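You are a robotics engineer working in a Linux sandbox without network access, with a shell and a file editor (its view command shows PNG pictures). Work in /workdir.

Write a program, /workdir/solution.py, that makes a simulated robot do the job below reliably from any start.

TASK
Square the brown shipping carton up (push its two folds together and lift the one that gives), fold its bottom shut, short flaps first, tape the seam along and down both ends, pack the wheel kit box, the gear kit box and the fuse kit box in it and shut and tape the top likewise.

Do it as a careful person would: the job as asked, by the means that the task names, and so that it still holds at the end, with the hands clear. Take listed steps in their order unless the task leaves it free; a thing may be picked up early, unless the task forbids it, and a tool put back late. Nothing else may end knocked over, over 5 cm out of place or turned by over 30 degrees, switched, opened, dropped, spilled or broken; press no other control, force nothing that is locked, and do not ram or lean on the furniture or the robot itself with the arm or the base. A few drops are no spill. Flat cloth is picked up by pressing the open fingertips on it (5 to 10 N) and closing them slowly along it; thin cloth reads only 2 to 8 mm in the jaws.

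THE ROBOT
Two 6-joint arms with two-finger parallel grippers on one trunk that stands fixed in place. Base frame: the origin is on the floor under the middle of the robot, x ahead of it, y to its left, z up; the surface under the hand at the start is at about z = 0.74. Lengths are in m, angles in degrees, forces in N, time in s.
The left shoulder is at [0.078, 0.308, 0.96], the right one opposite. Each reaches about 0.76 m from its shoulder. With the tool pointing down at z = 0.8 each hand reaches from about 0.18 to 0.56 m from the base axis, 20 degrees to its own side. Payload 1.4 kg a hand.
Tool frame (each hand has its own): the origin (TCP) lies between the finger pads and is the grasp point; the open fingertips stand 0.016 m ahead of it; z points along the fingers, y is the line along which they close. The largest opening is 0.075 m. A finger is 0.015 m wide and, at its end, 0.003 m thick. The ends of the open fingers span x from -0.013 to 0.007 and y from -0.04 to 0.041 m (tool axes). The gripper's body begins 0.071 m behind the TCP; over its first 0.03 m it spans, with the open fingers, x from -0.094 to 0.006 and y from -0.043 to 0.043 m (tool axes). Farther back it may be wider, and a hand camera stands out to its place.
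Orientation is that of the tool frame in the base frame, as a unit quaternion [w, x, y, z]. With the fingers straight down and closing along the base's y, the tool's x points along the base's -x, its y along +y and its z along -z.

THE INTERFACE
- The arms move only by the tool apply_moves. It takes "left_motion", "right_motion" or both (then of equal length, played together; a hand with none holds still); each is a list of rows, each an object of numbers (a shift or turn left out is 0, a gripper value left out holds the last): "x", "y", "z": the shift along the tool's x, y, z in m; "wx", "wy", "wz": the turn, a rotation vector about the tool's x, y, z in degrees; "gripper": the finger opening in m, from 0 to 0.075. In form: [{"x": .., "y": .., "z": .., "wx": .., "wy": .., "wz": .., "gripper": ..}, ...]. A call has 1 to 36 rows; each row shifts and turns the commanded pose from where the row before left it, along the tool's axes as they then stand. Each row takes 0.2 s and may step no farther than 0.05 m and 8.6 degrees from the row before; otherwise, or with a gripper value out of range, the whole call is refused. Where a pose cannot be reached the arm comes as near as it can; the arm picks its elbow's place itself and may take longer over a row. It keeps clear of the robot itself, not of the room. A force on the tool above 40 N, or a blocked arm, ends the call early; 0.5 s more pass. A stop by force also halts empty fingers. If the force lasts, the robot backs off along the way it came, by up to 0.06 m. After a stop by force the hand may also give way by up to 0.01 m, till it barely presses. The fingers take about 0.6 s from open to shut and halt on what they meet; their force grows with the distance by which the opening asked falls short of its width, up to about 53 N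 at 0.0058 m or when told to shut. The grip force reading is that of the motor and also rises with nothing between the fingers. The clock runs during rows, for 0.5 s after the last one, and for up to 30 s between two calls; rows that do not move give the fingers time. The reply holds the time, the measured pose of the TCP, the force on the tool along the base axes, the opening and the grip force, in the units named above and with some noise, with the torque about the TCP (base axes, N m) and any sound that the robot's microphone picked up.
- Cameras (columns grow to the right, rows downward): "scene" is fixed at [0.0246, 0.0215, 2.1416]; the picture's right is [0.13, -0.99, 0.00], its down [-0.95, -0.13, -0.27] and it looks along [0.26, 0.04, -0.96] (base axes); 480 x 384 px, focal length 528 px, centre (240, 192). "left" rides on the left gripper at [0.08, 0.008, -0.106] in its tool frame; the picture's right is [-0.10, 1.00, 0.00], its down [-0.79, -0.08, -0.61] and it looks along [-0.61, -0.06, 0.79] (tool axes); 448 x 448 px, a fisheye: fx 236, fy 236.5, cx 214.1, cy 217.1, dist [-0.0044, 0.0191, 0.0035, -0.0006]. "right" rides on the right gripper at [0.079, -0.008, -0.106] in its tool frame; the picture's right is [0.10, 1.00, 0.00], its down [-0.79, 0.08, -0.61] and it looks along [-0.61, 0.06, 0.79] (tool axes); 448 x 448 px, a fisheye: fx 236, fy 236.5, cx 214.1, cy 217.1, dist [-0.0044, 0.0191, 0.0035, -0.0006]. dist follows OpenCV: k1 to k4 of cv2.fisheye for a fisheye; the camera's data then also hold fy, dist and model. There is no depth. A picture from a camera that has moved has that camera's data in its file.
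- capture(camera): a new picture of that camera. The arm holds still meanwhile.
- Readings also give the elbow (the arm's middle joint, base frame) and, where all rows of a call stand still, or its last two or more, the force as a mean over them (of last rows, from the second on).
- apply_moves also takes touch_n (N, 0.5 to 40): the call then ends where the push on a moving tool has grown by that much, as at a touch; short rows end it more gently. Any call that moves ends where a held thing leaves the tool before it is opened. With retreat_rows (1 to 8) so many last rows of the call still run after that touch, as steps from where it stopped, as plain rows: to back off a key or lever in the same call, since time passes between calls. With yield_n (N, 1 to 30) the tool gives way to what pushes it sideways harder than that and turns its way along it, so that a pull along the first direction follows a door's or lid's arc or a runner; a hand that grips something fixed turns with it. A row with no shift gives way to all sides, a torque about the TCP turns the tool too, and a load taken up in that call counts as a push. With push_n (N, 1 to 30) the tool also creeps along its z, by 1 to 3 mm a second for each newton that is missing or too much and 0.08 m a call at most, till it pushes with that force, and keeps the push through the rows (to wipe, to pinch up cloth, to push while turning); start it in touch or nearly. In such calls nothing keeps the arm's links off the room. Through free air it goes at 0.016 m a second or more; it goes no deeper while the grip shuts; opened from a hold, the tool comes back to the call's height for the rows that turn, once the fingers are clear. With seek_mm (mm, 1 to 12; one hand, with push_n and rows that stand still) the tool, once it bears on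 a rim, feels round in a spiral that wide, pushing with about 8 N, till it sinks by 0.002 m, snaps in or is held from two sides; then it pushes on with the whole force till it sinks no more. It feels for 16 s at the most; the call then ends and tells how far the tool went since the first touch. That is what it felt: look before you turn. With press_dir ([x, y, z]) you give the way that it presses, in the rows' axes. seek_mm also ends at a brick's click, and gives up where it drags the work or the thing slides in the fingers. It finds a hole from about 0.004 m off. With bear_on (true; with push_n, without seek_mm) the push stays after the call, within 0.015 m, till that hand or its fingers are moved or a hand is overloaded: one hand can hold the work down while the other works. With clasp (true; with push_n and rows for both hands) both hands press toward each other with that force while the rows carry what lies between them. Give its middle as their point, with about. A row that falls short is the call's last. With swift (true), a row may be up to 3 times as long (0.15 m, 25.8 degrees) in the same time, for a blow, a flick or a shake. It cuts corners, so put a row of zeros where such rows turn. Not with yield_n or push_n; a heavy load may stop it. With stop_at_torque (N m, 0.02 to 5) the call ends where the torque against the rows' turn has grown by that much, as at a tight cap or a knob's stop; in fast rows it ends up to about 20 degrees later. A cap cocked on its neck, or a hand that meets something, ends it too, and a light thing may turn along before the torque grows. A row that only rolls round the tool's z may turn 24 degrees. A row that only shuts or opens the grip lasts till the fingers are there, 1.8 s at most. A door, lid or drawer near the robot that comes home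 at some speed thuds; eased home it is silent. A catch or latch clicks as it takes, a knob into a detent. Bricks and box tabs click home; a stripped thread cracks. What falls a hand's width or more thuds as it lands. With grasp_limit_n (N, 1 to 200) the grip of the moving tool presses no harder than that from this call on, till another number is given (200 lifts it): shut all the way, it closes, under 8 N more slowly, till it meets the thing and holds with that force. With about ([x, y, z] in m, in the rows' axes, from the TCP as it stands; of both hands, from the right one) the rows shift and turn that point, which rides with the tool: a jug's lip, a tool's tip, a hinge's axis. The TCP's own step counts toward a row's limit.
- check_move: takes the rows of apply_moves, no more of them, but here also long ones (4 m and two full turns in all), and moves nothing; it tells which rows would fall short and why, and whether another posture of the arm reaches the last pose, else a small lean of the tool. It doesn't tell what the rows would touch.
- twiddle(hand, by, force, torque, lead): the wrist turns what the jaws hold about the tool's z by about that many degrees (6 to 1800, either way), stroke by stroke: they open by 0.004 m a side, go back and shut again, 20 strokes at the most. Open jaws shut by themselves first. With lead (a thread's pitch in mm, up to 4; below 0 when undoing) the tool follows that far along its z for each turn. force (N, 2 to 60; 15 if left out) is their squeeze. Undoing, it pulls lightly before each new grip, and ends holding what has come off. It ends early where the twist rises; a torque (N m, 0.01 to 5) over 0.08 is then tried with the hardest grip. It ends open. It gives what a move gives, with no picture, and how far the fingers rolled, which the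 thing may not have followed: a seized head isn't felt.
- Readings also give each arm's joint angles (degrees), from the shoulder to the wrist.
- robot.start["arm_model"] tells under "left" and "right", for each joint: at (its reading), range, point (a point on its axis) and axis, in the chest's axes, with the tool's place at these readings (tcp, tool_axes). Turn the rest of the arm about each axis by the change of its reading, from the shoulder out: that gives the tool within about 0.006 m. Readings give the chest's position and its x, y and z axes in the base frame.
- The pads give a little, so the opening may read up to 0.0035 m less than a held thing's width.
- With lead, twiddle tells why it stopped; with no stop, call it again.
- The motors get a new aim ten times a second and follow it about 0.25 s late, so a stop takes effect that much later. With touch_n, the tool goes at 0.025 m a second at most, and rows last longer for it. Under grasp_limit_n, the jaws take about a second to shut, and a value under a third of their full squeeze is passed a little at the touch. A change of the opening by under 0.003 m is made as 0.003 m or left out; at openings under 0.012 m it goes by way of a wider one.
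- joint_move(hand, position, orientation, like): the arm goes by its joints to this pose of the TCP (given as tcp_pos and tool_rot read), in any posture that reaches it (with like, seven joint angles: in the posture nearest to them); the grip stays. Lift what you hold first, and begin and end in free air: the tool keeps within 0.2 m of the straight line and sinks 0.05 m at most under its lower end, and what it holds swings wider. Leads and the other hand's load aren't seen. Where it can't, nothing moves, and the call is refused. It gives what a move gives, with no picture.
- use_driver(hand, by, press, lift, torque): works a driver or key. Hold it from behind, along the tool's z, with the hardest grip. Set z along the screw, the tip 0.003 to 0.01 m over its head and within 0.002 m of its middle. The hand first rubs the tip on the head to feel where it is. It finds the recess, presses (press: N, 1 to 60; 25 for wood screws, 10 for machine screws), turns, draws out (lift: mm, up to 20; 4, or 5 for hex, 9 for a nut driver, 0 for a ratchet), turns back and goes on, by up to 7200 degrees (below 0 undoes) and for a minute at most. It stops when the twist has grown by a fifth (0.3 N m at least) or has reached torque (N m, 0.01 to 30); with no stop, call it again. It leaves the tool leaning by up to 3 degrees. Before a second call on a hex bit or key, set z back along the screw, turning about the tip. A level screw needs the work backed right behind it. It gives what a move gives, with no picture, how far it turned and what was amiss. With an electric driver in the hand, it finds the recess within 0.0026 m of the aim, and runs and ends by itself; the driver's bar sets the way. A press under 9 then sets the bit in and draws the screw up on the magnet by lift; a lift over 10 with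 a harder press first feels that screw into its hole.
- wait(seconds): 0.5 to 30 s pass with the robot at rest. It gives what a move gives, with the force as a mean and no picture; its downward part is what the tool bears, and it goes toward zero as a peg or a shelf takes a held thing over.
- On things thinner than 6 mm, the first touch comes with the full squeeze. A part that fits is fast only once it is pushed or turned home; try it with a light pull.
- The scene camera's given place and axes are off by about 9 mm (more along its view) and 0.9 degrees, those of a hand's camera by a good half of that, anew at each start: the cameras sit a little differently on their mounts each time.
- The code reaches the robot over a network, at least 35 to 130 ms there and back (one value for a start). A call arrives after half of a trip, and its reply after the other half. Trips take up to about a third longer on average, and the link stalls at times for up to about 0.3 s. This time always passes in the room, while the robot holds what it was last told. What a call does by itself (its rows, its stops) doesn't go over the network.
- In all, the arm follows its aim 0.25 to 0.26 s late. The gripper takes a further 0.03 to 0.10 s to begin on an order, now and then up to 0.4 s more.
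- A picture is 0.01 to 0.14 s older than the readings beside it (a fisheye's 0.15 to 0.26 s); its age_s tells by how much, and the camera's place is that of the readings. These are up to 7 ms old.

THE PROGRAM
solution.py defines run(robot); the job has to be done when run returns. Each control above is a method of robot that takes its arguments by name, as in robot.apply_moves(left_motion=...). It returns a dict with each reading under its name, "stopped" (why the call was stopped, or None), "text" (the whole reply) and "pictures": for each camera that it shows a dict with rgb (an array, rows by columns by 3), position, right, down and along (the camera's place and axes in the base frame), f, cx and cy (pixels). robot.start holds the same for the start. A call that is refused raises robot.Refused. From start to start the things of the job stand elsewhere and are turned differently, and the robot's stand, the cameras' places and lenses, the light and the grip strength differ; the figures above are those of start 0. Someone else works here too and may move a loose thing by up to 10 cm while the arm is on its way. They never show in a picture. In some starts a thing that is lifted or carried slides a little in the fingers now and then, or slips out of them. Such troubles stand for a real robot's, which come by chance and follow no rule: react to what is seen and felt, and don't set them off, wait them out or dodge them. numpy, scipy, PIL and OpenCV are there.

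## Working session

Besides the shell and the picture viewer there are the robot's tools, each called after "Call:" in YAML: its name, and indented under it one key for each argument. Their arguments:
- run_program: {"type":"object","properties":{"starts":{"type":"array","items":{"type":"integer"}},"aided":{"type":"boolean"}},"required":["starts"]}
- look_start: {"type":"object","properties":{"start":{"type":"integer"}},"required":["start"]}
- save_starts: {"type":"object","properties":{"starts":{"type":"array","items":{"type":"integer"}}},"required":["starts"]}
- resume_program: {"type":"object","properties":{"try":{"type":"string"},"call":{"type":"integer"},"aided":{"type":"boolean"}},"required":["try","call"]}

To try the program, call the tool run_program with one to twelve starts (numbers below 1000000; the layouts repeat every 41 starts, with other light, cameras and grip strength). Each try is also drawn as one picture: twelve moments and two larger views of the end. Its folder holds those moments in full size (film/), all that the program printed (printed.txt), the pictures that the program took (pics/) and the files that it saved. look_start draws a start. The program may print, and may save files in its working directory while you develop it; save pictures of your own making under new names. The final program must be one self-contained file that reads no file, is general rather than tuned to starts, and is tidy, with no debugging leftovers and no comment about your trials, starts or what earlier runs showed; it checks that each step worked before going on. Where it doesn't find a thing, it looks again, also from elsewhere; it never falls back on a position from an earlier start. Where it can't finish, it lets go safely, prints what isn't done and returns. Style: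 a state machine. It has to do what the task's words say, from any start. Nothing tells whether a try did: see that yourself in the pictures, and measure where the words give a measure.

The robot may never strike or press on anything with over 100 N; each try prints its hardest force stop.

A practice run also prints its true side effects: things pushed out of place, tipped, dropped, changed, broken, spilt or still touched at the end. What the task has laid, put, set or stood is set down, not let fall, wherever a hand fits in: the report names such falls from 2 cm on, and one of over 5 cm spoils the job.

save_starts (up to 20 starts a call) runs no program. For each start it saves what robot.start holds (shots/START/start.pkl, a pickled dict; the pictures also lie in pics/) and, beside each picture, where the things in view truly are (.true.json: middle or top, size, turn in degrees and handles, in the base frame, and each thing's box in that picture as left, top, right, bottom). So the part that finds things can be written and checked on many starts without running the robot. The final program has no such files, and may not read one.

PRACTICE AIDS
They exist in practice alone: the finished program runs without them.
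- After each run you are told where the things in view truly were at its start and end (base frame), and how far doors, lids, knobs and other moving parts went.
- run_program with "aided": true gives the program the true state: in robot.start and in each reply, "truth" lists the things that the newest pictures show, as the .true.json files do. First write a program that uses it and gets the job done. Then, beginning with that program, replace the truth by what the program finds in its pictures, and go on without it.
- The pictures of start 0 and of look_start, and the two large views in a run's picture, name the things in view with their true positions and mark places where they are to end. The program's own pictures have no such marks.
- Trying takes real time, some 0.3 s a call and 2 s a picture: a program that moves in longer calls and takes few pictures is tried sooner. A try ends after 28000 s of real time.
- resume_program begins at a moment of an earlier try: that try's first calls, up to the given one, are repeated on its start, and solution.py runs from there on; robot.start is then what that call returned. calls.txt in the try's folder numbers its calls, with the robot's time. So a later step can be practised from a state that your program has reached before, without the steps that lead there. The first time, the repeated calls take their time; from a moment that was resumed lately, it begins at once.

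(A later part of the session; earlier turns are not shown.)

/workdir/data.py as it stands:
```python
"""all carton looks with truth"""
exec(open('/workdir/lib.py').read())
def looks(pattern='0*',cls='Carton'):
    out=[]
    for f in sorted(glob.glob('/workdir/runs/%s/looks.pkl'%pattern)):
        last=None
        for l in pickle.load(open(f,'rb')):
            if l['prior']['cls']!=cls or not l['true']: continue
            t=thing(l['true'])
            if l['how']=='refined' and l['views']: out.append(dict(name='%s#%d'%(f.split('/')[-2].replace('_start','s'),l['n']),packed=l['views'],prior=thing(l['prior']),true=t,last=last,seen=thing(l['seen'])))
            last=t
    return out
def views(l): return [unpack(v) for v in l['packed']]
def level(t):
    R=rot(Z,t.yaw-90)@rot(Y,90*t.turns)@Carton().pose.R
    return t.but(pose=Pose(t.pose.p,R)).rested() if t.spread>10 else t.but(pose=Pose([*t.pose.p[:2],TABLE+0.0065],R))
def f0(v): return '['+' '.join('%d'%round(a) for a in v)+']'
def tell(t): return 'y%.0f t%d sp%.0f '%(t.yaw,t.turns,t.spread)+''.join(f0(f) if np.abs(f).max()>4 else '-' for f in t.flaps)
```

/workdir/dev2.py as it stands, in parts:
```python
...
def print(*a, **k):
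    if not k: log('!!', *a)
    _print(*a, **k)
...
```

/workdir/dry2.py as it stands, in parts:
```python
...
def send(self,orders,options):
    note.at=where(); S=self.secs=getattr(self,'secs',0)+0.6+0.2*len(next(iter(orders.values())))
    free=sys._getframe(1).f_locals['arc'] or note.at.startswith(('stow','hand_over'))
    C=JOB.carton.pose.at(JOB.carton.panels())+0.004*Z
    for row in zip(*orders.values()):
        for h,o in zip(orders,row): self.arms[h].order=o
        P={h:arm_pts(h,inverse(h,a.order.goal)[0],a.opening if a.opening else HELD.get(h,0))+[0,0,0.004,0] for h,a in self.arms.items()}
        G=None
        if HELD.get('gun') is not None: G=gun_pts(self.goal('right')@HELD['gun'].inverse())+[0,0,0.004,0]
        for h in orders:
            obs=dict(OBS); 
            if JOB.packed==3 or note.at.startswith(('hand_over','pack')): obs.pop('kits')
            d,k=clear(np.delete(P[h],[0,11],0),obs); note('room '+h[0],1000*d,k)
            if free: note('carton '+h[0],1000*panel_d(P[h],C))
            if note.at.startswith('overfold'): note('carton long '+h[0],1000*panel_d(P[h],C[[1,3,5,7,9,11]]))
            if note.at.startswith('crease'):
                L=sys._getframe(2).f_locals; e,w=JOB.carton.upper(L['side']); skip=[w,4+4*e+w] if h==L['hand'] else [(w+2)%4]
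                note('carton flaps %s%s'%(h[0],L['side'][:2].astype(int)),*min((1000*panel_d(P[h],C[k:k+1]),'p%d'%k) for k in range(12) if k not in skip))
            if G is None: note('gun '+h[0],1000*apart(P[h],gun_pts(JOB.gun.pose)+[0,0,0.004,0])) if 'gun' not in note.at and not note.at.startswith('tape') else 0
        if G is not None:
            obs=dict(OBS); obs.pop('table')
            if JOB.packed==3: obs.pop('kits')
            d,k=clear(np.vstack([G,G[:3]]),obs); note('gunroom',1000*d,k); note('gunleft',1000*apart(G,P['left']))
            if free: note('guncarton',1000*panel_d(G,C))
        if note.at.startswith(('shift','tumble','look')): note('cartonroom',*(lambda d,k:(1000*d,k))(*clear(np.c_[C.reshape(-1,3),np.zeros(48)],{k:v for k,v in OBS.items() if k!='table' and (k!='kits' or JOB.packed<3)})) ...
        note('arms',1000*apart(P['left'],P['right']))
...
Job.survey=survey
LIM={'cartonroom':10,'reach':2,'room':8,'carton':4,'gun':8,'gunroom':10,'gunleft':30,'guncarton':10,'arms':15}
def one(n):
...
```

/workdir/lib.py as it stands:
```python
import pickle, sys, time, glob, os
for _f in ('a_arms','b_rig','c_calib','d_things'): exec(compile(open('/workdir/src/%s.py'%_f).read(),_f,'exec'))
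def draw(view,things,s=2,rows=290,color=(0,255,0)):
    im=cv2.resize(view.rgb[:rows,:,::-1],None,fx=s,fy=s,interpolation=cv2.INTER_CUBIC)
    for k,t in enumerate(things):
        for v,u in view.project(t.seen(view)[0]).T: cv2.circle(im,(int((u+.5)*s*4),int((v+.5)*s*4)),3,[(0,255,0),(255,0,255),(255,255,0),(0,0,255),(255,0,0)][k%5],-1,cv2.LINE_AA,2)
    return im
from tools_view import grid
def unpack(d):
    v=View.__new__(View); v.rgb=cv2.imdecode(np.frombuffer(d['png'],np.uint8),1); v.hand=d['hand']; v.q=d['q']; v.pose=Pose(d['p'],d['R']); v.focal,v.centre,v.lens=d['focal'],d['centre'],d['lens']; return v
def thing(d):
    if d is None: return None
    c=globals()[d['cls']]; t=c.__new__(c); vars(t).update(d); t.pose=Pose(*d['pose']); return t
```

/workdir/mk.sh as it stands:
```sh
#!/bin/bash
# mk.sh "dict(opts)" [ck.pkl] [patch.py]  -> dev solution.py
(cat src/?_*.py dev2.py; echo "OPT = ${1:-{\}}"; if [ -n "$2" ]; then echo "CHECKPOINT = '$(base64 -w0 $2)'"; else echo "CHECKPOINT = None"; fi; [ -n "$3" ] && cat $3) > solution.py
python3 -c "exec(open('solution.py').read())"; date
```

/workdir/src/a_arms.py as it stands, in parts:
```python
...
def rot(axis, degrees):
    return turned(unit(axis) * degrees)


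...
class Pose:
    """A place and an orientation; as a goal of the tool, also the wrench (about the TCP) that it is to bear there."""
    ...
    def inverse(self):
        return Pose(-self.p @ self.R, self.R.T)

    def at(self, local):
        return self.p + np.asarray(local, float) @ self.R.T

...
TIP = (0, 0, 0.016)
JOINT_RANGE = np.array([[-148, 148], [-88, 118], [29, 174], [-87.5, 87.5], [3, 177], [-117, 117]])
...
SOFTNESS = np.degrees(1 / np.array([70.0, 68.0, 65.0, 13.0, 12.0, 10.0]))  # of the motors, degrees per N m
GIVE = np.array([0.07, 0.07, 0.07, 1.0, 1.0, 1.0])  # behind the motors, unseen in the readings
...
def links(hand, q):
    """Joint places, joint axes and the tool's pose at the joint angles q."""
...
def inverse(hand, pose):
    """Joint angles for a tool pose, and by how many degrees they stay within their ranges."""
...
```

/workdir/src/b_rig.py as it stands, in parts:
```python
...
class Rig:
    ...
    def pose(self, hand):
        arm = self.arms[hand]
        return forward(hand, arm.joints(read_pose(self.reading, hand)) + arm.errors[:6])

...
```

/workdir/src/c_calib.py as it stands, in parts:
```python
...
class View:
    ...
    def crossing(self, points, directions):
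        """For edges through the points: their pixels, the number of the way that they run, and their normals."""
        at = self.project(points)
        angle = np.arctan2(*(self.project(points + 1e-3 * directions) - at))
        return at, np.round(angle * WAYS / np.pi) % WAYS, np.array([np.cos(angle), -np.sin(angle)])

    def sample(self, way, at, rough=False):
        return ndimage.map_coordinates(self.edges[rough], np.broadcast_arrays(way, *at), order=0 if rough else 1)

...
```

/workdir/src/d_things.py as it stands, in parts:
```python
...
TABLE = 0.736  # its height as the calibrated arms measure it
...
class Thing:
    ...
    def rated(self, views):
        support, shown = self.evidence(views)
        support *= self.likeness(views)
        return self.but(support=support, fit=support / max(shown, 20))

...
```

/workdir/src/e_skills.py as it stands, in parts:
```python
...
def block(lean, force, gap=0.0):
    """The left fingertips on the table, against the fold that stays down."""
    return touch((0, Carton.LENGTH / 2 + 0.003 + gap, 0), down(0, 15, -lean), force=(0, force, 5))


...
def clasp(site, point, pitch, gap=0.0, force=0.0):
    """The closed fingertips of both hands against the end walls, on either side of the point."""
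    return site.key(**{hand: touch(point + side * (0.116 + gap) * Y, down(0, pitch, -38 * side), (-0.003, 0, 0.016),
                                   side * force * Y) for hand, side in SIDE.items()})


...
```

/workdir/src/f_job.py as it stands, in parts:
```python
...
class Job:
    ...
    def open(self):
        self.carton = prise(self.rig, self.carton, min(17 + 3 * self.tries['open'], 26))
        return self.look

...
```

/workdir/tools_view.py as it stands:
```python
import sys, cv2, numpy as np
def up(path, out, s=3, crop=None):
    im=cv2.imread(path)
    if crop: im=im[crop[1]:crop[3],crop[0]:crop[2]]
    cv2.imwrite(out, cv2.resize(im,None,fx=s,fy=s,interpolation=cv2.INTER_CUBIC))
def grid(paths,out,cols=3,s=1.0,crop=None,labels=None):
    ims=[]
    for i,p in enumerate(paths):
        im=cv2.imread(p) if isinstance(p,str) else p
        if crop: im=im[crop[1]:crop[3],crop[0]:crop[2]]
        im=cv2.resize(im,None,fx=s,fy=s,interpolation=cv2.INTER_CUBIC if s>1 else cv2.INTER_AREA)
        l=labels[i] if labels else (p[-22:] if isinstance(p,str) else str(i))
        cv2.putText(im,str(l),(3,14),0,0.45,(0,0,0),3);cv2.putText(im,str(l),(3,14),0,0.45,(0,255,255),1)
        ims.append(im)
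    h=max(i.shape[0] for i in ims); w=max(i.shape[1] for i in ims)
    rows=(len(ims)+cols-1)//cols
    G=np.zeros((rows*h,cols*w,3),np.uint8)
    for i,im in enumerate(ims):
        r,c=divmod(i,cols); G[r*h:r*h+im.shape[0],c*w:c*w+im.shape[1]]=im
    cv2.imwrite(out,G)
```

View /workdir/v/a.png

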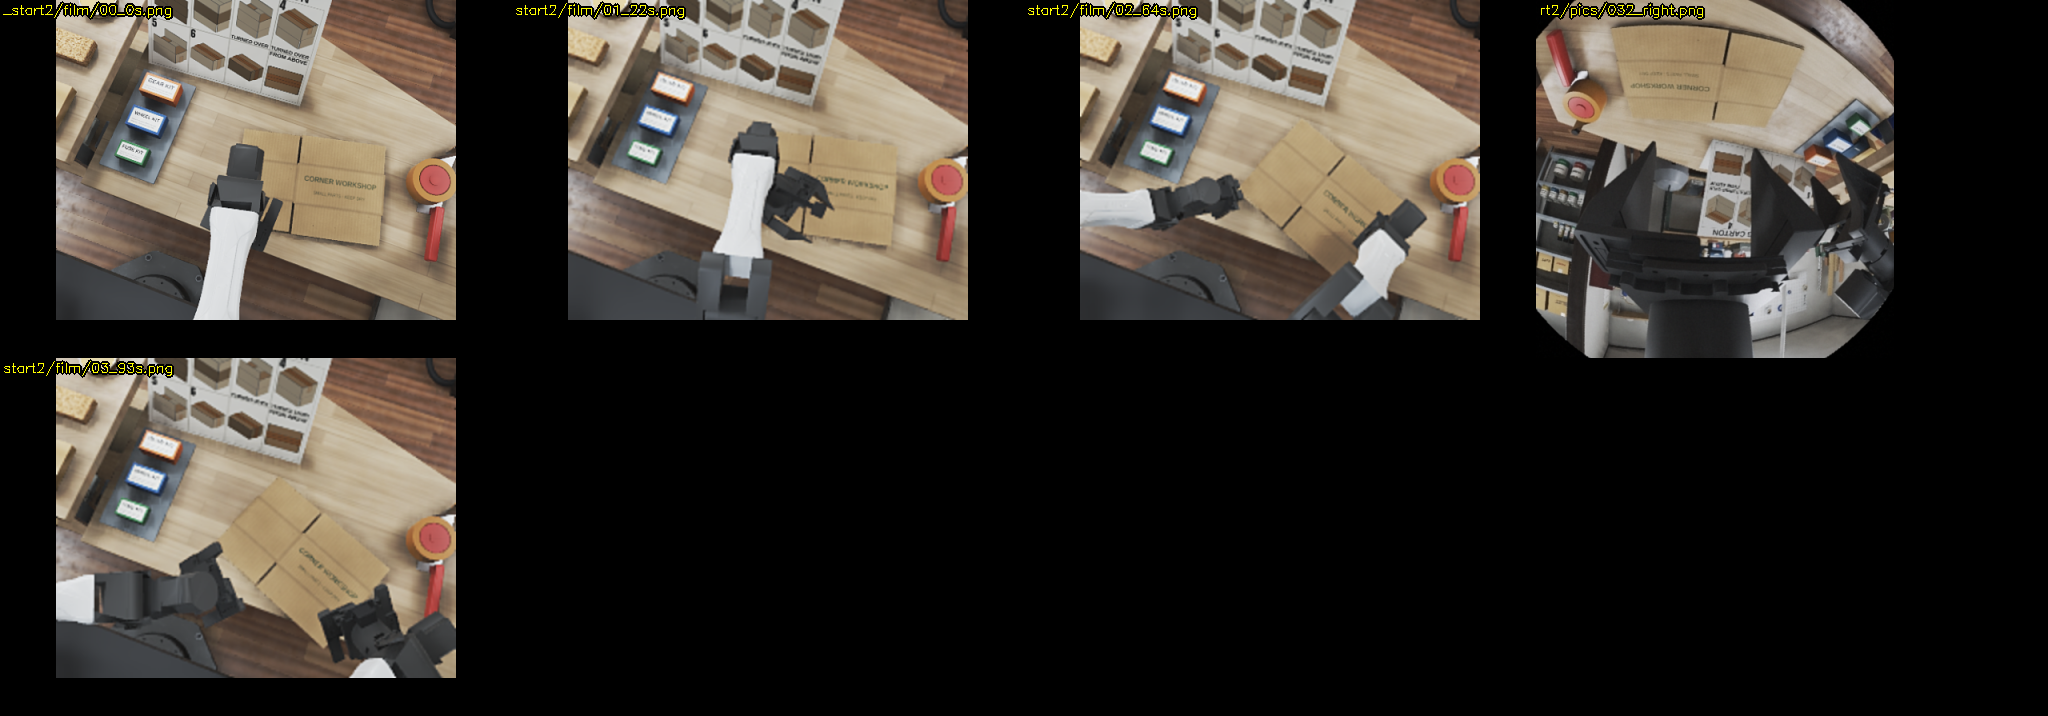

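```bash
cd /workdir; grep -E '\. .*tumble' runs/059_start2/log.txt | cut -c5-150 | sed -n '5,12p'; echo; grep -E '\. .*tumble' runs/059_start19/log.txt | cut -c5-150 | sed -n '5,10p'; echo;  grep -E '\. .*shift' runs/059_start19/log.txt | cut -c5-150 | sed -n '3,6p;11,14p'; echo; grep -E '\. .*prise' runs/059_start10/log.txt | cut -c5-150 | sed -n '1,4p;17,26p'; grep -Ev '^  \. |^  f |stops so far' runs/059_start10/log.txt | cut -c1-130 | sed -n '25,56p'
```

```text
#78 tumble:17 l p[0.387 -0.123 0.812] e[1 2 0] er[0 0 1] F[-1 11 -3] ff[0 5 0] g0
#78 tumble:17 r p[0.380 -0.358 0.808] e[-1 -2 -4] er[0 0 -1] F[1 -8 1] ff[0 -5 0] g0
#79 tumble:18 l p[0.391 -0.034 0.920] e[-4 0 -2] er[1 0 0] F[-10 8 -4] ff[0 6 0] g0
#79 tumble:18 r p[0.397 -0.262 0.922] e[2 4 1] er[0 -1 0] F[-7 -4 -2] ff[0 -6 0] g0
#80 tumble:20 l p[0.395 -0.007 0.892] e[0 2 1] er[0 1 0] F[6 -3 0] ff[0 0 0] g0
#80 tumble:20 r p[0.393 -0.290 0.890] e[-2 1 -2] er[0 1 0] F[6 -2 1] ff[0 0 0] g0
#81 tumble:22 l p[0.401 0.016 0.995] e[6 0 5] er[-1 -1 1] F[5 0 3] ff[0 0 0] g0
#81 tumble:22 r p[0.394 -0.316 0.988] e[-1 0 -3] er[0 0 0] F[-1 1 -3] ff[0 0 0] g0

#55 tumble:17 l p[0.427 -0.048 0.814] e[2 2 2] er[0 0 1] F[-1 9 -1] ff[0 5 0] g0
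#55 tumble:17 r p[0.420 -0.283 0.808] e[-3 -1 -4] er[0 1 0] F[2 -9 -2] ff[0 -5 0] g0
#56 tumble:18 l p[0.424 0.043 0.922] e[-3 1 0] er[1 0 -1] F[-8 5 -2] ff[0 6 0] g0
#56 tumble:18 r p[0.427 -0.187 0.923] e[0 3 1] er[0 0 0] F[-9 -4 -3] ff[0 -6 0] g0
#57 tumble:20 l p[0.423 0.068 0.890] e[-4 1 -2] er[0 1 0] F[8 -2 0] ff[0 0 0] g0
#57 tumble:20 r p[0.426 -0.214 0.889] e[-1 0 -3] er[0 1 0] F[8 0 0] ff[0 0 0] g0

#99 shift:14 l p[0.403 0.067 0.863] e[-3 1 0] er[1 1 0] F[1 1 2] ff[0 0 0] g0
#99 shift:14 r p[0.417 -0.205 0.856] e[-7 1 -6] er[0 3 0] F[0 -2 2] ff[0 0 0] g0
#100 shift:15 l p[0.356 -0.035 0.860] e[0 3 -2] er[1 0 0] F[3 -5 -1] ff[0 0 0] g0
#100 shift:15 r p[0.520 -0.256 0.863] e[-1 -1 2] er[-1 0 0] F[-8 4 1] ff[0 0 0] g0
#106 shift:14 l p[0.352 -0.022 0.860] e[-4 5 -2] er[1 1 0] F[1 1 2] ff[0 0 0] g0
#106 shift:14 r p[0.444 -0.280 0.861] e[-5 3 0] er[1 1 0] F[0 -1 2] ff[0 0 0] g0
#107 shift:15 l p[0.355 -0.034 0.860] e[0 4 -3] er[1 0 0] F[4 -4 -1] ff[0 0 0] g0
#107 shift:15 r p[0.520 -0.257 0.862] e[-1 -2 1] er[-1 0 0] F[-9 5 0] ff[0 0 0] g0

#34 prise:8 l p[0.395 0.087 0.784] e[-1 2 -2] er[0 1 0] F[0 -1 2] ff[0 0 0] g0
#34 prise:8 r p[0.413 -0.315 0.783] e[-2 1 -3] er[0 1 0] F[1 1 3] ff[0 0 0] g0
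#35 prise:9 l p[0.393 0.071 0.739] e[-3 -3 3] er[-2 1 0] F[0 0 -1] ff[-1 20 5] g0
#35 prise:9 r p[0.412 -0.311 0.736] e[-3 -7 0] er[-1 1 0] F[-1 0 0] ff[1 -20 3] g0
#82 prise:8 l p[0.390 0.090 0.782] e[-4 5 -4] er[1 1 0] F[-1 1 4] ff[0 0 0] g0
#82 prise:8 r p[0.388 -0.316 0.784] e[-5 1 -2] er[0 1 0] F[1 1 2] ff[0 0 0] g0
#83 prise:9 l p[0.388 0.069 0.732] e[-6 -4 -4] er[1 1 -1] F[-3 28 1] ff[0 26 5] g0
#83 prise:9 r p[0.387 -0.324 0.738] e[-5 -19 2] er[-5 1 0] F[-4 -34 8] ff[0 -26 3] g0
#84 prise:11 l p[0.387 0.066 0.734] e[-7 -8 -2] er[0 2 -1] F[3 16 4] ff[0 21 5] g0
#84 prise:11 r p[0.396 -0.310 0.781] e[4 -11 8] er[-4 -1 0] F[-1 -19 1] ff[0 -21 -2] g0
#85 prise:12 l p[0.390 0.064 0.739] e[-5 -10 3] er[-2 0 -1] F[-1 -2 5] ff[0 3 5] g0
#85 prise:12 r p[0.397 -0.120 0.873] e[4 9 9] er[2 -1 0] F[-5 -5 0] ff[0 -3 -2] g0
#86 prise:13 l p[0.393 0.079 0.739] e[-1 -14 3] er[-3 0 -1] F[4 -5 1] ff[0 0 5] g0
#86 prise:13 r p[0.394 -0.305 0.806] e[2 -1 3] er[0 0 -1] F[1 0 3] ff[0 0 -2] g0
  r car [0.395 -0.117 0.743] y90 t0 sp2 -- e[-2 2] -0 fit0.46
== open #81 t162
  r car [0.402 -0.099 0.795] y90 t0 sp47 -- e[0 5] 1 s-2 f[0 0 0 0] fit0.44
== square #90 t189
  r car [0.399 -0.042 0.815] y90 t0 sp91 -- e[0 4] 0 s-1 f[0 0 0 0] fit0.37
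== tumble #100 t218
  r car [0.383 -0.049 0.862] y92 t1 sp86 -- e[0 -1] -0 s1 f[1 2 2 3] fit0.35
== fold_short #109 t239
  r car [0.382 -0.049 0.862] y91 t1 sp88 [1 0 55 0]- e[-1 2] -0 s1 f[-2 3 6 3] fit0.31
== fold_short #124 t264
  r car [0.383 -0.050 0.862] y91 t1 sp88 [53 0 55 0]- e[-1 1] -0 s1 f[1 0 4 3] fit0.39
== fold_short #138 t287
  r car [0.383 -0.050 0.862] y91 t1 sp88 [98 0 98 0]- e[-1 2] 0 s0 f[0 -1 0 4] fit0.38
== fold_long #145 t312
  r car [0.439 -0.146 0.862] y127 t1 sp87 [98 0 98 0]- e[0 2] 1 s0 f[0 -1 4 2] fit0.44
== fold_long #152 t333
  r car [0.439 -0.147 0.862] y128 t1 sp87 [98 0 98 52]- e[3 4] 1 s-1 f[0 -2 5 2] fit0.37
== fold_long #167 t360
  r car [0.435 -0.147 0.862] y132 t1 sp87 [98 52 98 52]- e[1 1] 0 s-1 f[2 2 8 2] fit0.46
== fold_long #182 t386
== tape #182 t386
  r tap [0.514 -0.446 0.765] y5 e[3 2] -1 fit0.61
  c tap [0.514 -0.446 0.765] y5 e[-1 1] 1 fit0.37
  c tap [0.444 -0.387 0.765] y40 e[4 0] 1 fit0.32
== inspect #224 t506
  r car [0.457 -0.160 0.862] y134 t1 sp87 [98 90 98 90]- e[1 1] 0 s-0 f[3 -7 8 -16] fit0.37
  tape [0.257 0.257 0.213 0.148] {'rip': 12, 'snap': 1}
== put_back #231 t521
  r tap [0.440 -0.396 0.765] y43 e[-1 1] -1 fit0.54
  c tap [0.440 -0.396 0.765] y43 e[0 -2] 1 fit0.44
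== put_back #244 t541
  r tap [0.509 -0.448 0.765] y6 e[-7 5] -1 fit0.52
```

```bash
cd /workdir; export OMP_NUM_THREADS=1; cat > /tmp/t.py <<'E'
exec(open('/workdir/data.py').read()); exec(open('src/e_skills.py').read())
L=looks('059_start2'); l=L[2]; t=level(l['true']); V=views(l)
print([(v.hand,round(t.rated([v]).fit,2)) for v in views(L[5])])
grid([draw(v,[t],1.1) for v in views(L[5])],'v/a.png',4)
def K(hand,g):
    q=inverse(hand,g)[0]; P,A,T=links(hand,q); J=np.cross(A,T.at(TIP)-P); C=J.T@np.diag(np.radians(SOFTNESS+GIVE))@J; return np.linalg.inv(C)
g=Pose([0.39,-0.042,TABLE],np.eye(3))@block(35,0); print(K('left',g).round(-1))
for yaw in (127,134,140,146):
  for x,y in ((0.457,-0.16),(0.48,-0.16)):
    site=Pose([x,y,0.862],rot(Z,yaw-90)); o=[]
    for pitch in (10,25,40,55,70):
        g=clasp(site,0*Z,pitch,0.02)['right']; q,m=inverse('right',g); lim=np.minimum(q-JOINT_RANGE[:,0],JOINT_RANGE[:,1]-q); o.append('%d:%.0f%s'%(pitch,m,'J%d'%(lim.argmin()+1) if lim.min()<=m+1e-9 else 'len'))
    print(yaw,x,*o)
E
python3 /tmp/t.py; ./mk.sh "dict(stop='state==\"look\"',peek='tumble:(17|18|20|22)')" runs/059_start2/ck_75.pkl
```

```text
[('left', np.float64(-0.14)), ('right', np.float64(0.17)), ('left', np.float64(0.31)), ('right', np.float64(0.38))]
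[[ 170. -100. -180.]
 [-100.  420.  340.]
 [-180.  340.  600.]]
127 0.457 10:-65len 25:-30len 40:-5J4 55:12J4 70:13J5
127 0.48 10:-87len 25:-52len 40:-18len 55:6J4 70:13J5
134 0.457 10:-87len 25:-56len 40:-28len 55:-16J4 70:-16J4
134 0.48 10:-110len 25:-79len 40:-50len 55:-28len 70:-20J4
140 0.457 10:-105len 25:-78len 40:-53len 55:-36len 70:-32len
140 0.48 10:-128len 25:-100len 40:-75len 55:-58len 70:-53len
146 0.457 10:-121len 25:-97len 40:-76len 55:-63len 70:-62len
146 0.48 10:-144len 25:-119len 40:-99len 55:-85len 70:-84len
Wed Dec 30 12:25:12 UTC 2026
```

View /workdir/v/a.png

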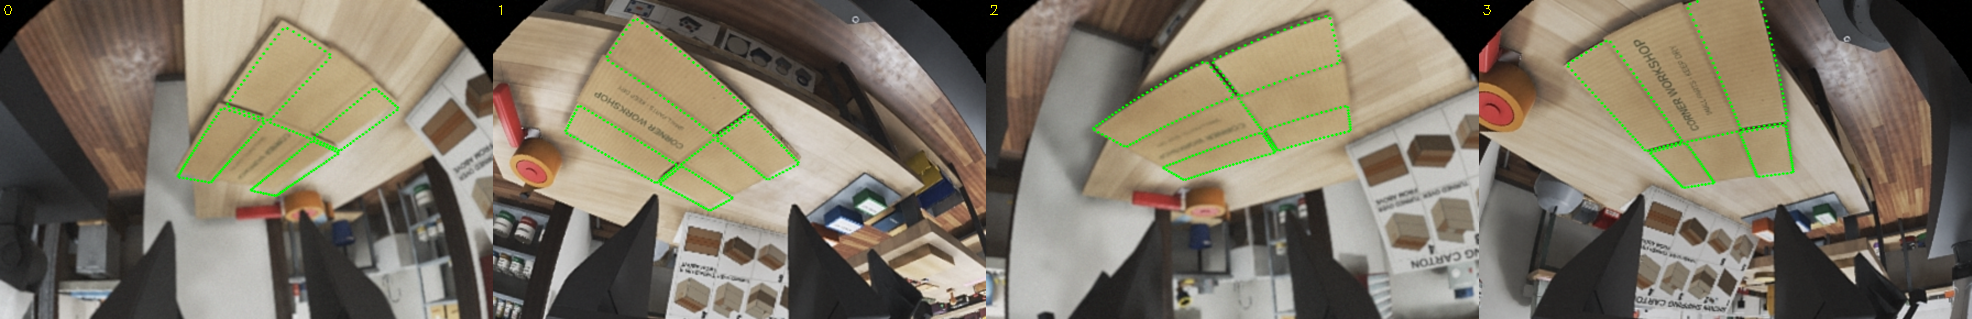

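Call:
resume_program:
  try: "059_start2"
  call: 75
  aided: true

```text
start 2: the program ran to its end; ended at 195 s after 10 calls; force stops 0; side effects: none; picture: runs/060_start2/film.png
truly, at the start (base frame, m): brown shipping carton middle [0.503, -0.281, 0.742], turned -78.0 degrees; wheel kit box middle [0.525, 0.085, 0.765], turned -90.0 degrees; brown shipping carton inside top [0.459, -0.291, 0.818], turned -78.0 degrees; gear kit box middle [0.617, 0.085, 0.768], turned -90.0 degrees; fuse kit box middle [0.437, 0.085, 0.762], turned -90.0 degrees; oak board middle [0.45, 0.34, 0.865], turned -90.0 degrees; brown shipping carton left bottom flap middle [0.412, -0.265, 0.748], turned to 0.0 degrees (shut 90.0, open 0.0); brown shipping carton front bottom flap middle [0.416, -0.3, 0.742], turned to 0.0 degrees (shut 90.0, open 0.0); brown shipping carton left wall middle [0.495, -0.247, 0.748], turned to 2.0 degrees (shut 90.0, open 0.0); battery lead middle [0.544, 0.523, 0.854], turned -90.0 degrees; brown shipping carton back bottom flap middle [0.448, -0.447, 0.751], turned to 0.0 degrees (shut 90.0, open 0.0); battery lead middle [0.58, 0.523, 0.854], turned -90.0 degrees; brown shipping carton left top flap middle [0.578, -0.229, 0.748], turned to 0.0 degrees (shut 90.0, open 0.0); sanding block middle [0.61, 0.3, 0.865], turned -90.0 degrees; brown shipping carton front top flap middle [0.589, -0.262, 0.742], turned to 0.0 degrees (shut 90.0, open 0.0); brown shipping carton back wall middle [0.535, -0.428, 0.751], turned to 178.0 degrees (shut 90.0, open 0.0)
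truly, at the end (base frame, m): brown shipping carton middle [0.308, -0.139, 0.862], turned -85.0 degrees; wheel kit box middle [0.525, 0.085, 0.765], turned -90.0 degrees; brown shipping carton inside top [0.383, -0.132, 0.909], turned -85.0 degrees; gear kit box middle [0.617, 0.085, 0.768], turned -90.0 degrees; fuse kit box middle [0.437, 0.085, 0.762], turned -90.0 degrees; brown shipping carton right bottom flap middle [0.391, -0.25, 0.95], turned to 0.2 degrees (shut 90.0, open 0.0); brown shipping carton left bottom flap middle [0.373, -0.028, 0.949], turned to 0.2 degrees (shut 90.0, open 0.0); brown shipping carton right wall middle [0.394, -0.25, 0.865], turned to 84.7 degrees (shut 90.0, open 0.0); brown shipping carton left wall middle [0.375, -0.027, 0.864], turned to 84.7 degrees (shut 90.0, open 0.0); brown shipping carton back bottom flap middle [0.459, -0.139, 0.956], turned to 0.0 degrees (shut 90.0, open 0.0); brown shipping carton front bottom flap middle [0.305, -0.139, 0.951], turned to 0.5 degrees (shut 90.0, open 0.0); brown shipping carton right top flap middle [0.396, -0.25, 0.78], turned to 0.1 degrees (shut 90.0, open 0.0); brown shipping carton back wall middle [0.461, -0.139, 0.867], turned to 95.3 degrees (shut 90.0, open 0.0); brown shipping carton left top flap middle [0.378, -0.027, 0.779], turned to -0.0 degrees (shut 90.0, open 0.0); brown shipping carton back top flap middle [0.463, -0.139, 0.778], turned to 1.1 degrees (shut 90.0, open 0.0); brown shipping carton front top flap middle [0.31, -0.139, 0.773], turned to 0.1 degrees (shut 90.0, open 0.0)
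truly, parts that move: brown shipping carton left bottom flap turns from 90 (shut) to 0 (open) degrees: 0 at the start, 0 to 0.4 on the way, 0.2 at the end; brown shipping carton front bottom flap turns from 90 (shut) to 0 (open) degrees: 0 at the start, 0 to 0.5 on the way, 0.5 at the end; brown shipping carton left wall turns from 90 (shut) to 0 (open) degrees: 2 at the start, 2 to 135 on the way, 84.7 at the end; brown shipping carton back bottom flap turns from 90 (shut) to 0 (open) degrees: 0 at the start, 0 to 0 on the way, 0 at the end; brown shipping carton left top flap turns from 90 (shut) to 0 (open) degrees: 0 at the start, 0 to 0 on the way, -0 at the end; brown shipping carton front top flap turns from 90 (shut) to 0 (open) degrees: 0 at the start, 0 to 0.1 on the way, 0.1 at the end; brown shipping carton back wall turns from 90 (shut) to 0 (open) degrees: 178 at the start, 45 to 178 on the way, 95.3 at the end; brown shipping carton back top flap turns from 90 (shut) to 0 (open) degrees: 0 at the start, 0 to 1.1 on the way, 1.1 at the end
```

```bash
cd /workdir; export OMP_NUM_THREADS=1; grep -E 'peek|tumble:(18|20)' runs/060_start2/log.txt | cut -c1-140; cat > /tmp/t.py <<'E'
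exec(open('/workdir/data.py').read())
def off(t,v):
    P,Dn=t.seen(v); at,way,_=v.crossing(P,Dn); g=np.arange(-14,14.1,1.0)
    S=np.array([[v.sample(way,at+np.array([[a],[b]]),False).sum() for b in g] for a in g]); i,j=np.unravel_index(S.argmax(),S.shape); return '%s(%d,%d)'%(v.hand[0],g[i],g[j])
for s in ('2','19','10'):
    seen=set(); print('start',s)
    for l in looks('059_start'+s):
        if l['name'] in seen or len(seen)>7: continue
        seen.add(l['name']); t=level(l['true']); print(' ',l['name'][-4:],'z%.0f'%(1000*(l['seen'].pose.p-t.pose.p)[2]),*[off(t,v) for v in views(l)],end=' |')
    print()
L=looks('059_start2')
for k in (2,5): print(L[k]['name'],[ (f0(v.q),off(level(L[k]['true']),v)) for v in views(L[k])],L[k]['seen'].pose.p)
E
python3 /tmp/t.py; sed -n '28,36p' runs/059_start2/calls.txt | cut -c1-120
```

```text
   peek tumble:17 [0.413 -0.242 0.815] y88 t0 sp91 --
  . #80 tumble:18 l p[0.392 -0.033 0.920] e[-3 1 -1] er[1 0 0] F[-8 6 -2] ff[0 6 0] g0
  . #80 tumble:18 r p[0.396 -0.263 0.922] e[1 3 0] er[0 0 0] F[-8 -4 -2] ff[0 -6 0] g0
   peek tumble:18 [0.387 -0.149 0.891] y93 t1+9 sp86 --
  . #82 tumble:20 l p[0.393 -0.007 0.892] e[-2 2 0] er[0 1 0] F[7 -3 0] ff[0 0 0] g0
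  . #82 tumble:20 r p[0.393 -0.291 0.890] e[-2 0 -1] er[0 1 0] F[7 -2 0] ff[0 0 0] g0
   peek tumble:20 [0.385 -0.149 0.860] y93 t1+2 sp85 --
   peek tumble:22 [0.385 -0.149 0.860] y93 t1+2 sp85 --
start 2
  2#27 z-1 l(-1,2) r(-2,1) |  2#33 z-2 l(-6,-2) r(-3,0) |  2#36 z-2 l(-6,-2) r(-3,0) l(1,2) r(-1,-1) |  2#41 z-1 l(-1,-2) r(-2,0) |  2#44 z-0 l(-1,-2) r(-2,0) l(0,2) r(0,-1) |  2#50 z-3 l(-4,-3) r(-2,1) |  2#56 z-2 l(-1,-1) r(-2,2) |  2#65 z-1 l(-3,-1) r(0,0) |
start 19
  9#27 z-4 l(-3,2) r(-2,2) |  9#33 z-1 l(-2,-3) r(-1,0) |  9#42 z-2 l(-4,-2) r(1,1) |  9#52 z-1 l(-1,1) r(0,0) |  9#61 z-1 l(-6,1) r(-2,0) |  9#76 z-5 l(-4,1) r(-5,1) |  9#90 z-6 l(-4,0) r(-5,1) |  9#97 z-5 l(-3,1) r(-3,0) |
start 10
  0#27 z-2 l(-1,1) r(-2,2) |  0#33 z-4 l(-4,-1) r(-2,2) |  0#42 z-3 l(-4,0) r(-1,1) |  0#48 z-3 l(-3,-1) r(-2,2) |  0#57 z-3 l(-5,-1) r(-1,1) |  0#66 z-3 l(-4,-1) r(-1,1) |  0#75 z-3 l(-4,-1) r(-1,1) |  0#81 z-2 l(-2,-1) r(-1,1) |
059s2#33 [('[51 39 55 57 74 -26]', 'l(-6,-2)'), ('[-14 -22 114 68 76 -34]', 'r(-3,0)')] [ 0.46829332 -0.35561417  0.73527856]
059s2#36 [('[51 39 55 57 74 -26]', 'l(-6,-2)'), ('[-14 -22 114 68 76 -34]', 'r(-3,0)'), ('[63 51 37 56 100 11]', 'l(1,2)'), ('[-39 7 96 72 56 -84]', 'r(-1,-1)')] [ 0.46939824 -0.35655278  0.73853024]
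28 58.5 s apply_moves
29 63.9 s apply_moves
30 65.9 s apply_moves
31 68.3 s apply_moves
32 68.3 s capture
33 68.4 s capture
34 74.3 s apply_moves
35 74.4 s capture
36 74.4 s capture
```

```bash
cd /workdir; export OMP_NUM_THREADS=1; sed -i "s/            if free: note('carton '+h\[0\],1000\*panel_d(P\[h\],C))/            if free: note('free '+h[0],1000*panel_d(P[h],C))/; s/LIM={'cartonroom':10,/LIM={'free':22,'cartonroom':10,/" dry2.py; python3 dry2.py 2,6,10,19 | cut -c1-130; grep -E '\. #8[12] ' runs/059_start2/log.txt | cut -c1-120; python3 -c "
from tools_view import grid
import glob
p=sorted(glob.glob('runs/059_start2/pics/08[2-6]*.png')); print(p)
grid(p[:2]+['runs/059_start2/film/07_240s.png'],'v/a.png',3,s=1)"
```

```text
secs 873.0000000000077 894.4000000000079
crease:198               carton flaps l[ 0 -1] n=4  s6:3p8/t3 s10:3p8/t3 s2:3p4/t1 s19:3p8/t3
crease:204               carton flaps l[ 0 -1] n=3  s6:4p4/t1 s10:4p8/t3 s2:4p4/t1
tape:328                 room r    n=4  s2:2mast/t1 s6:2mast/t1 s10:2mast/t1 s19:2mast/t1
stow:363                 room r    n=1  s2:7kits/t3
stow:363                 free r    n=4  s19:8/t3 s10:8/t3 s6:9/t3 s2:17/t3
stow:364                 free r    n=4  s19:8/t3 s10:8/t3 s6:9/t3 s2:16/t3
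stow:365                 free r    n=4  s10:14/t3 s2:14/t3 s6:14/t3 s19:14/t3
stow:366                 free r    n=4  s19:-6/t3 s2:-6/t3 s10:-5/t3 s6:-5/t3
hand_over:355            free l    n=2  s6:16/t3 s10:19/t3
  . #81 tumble:22 l p[0.401 0.016 0.995] e[6 0 5] er[-1 -1 1] F[5 0 3] ff[0 0 0] g0
  . #81 tumble:22 r p[0.394 -0.316 0.988] e[-1 0 -3] er[0 0 0] F[-1 1 -3] ff[0 0 0] g0
  . #82 views_of:1 l p[0.346 0.001 1.106] e[2 0 2] er[0 0 0] F[-6 5 -8] ff[0 0 0] g75
  . #82 views_of:1 r p[0.330 -0.202 1.077] e[-2 1 1] er[0 0 0] F[0 0 -2] ff[0 0 0] g75
[]
```

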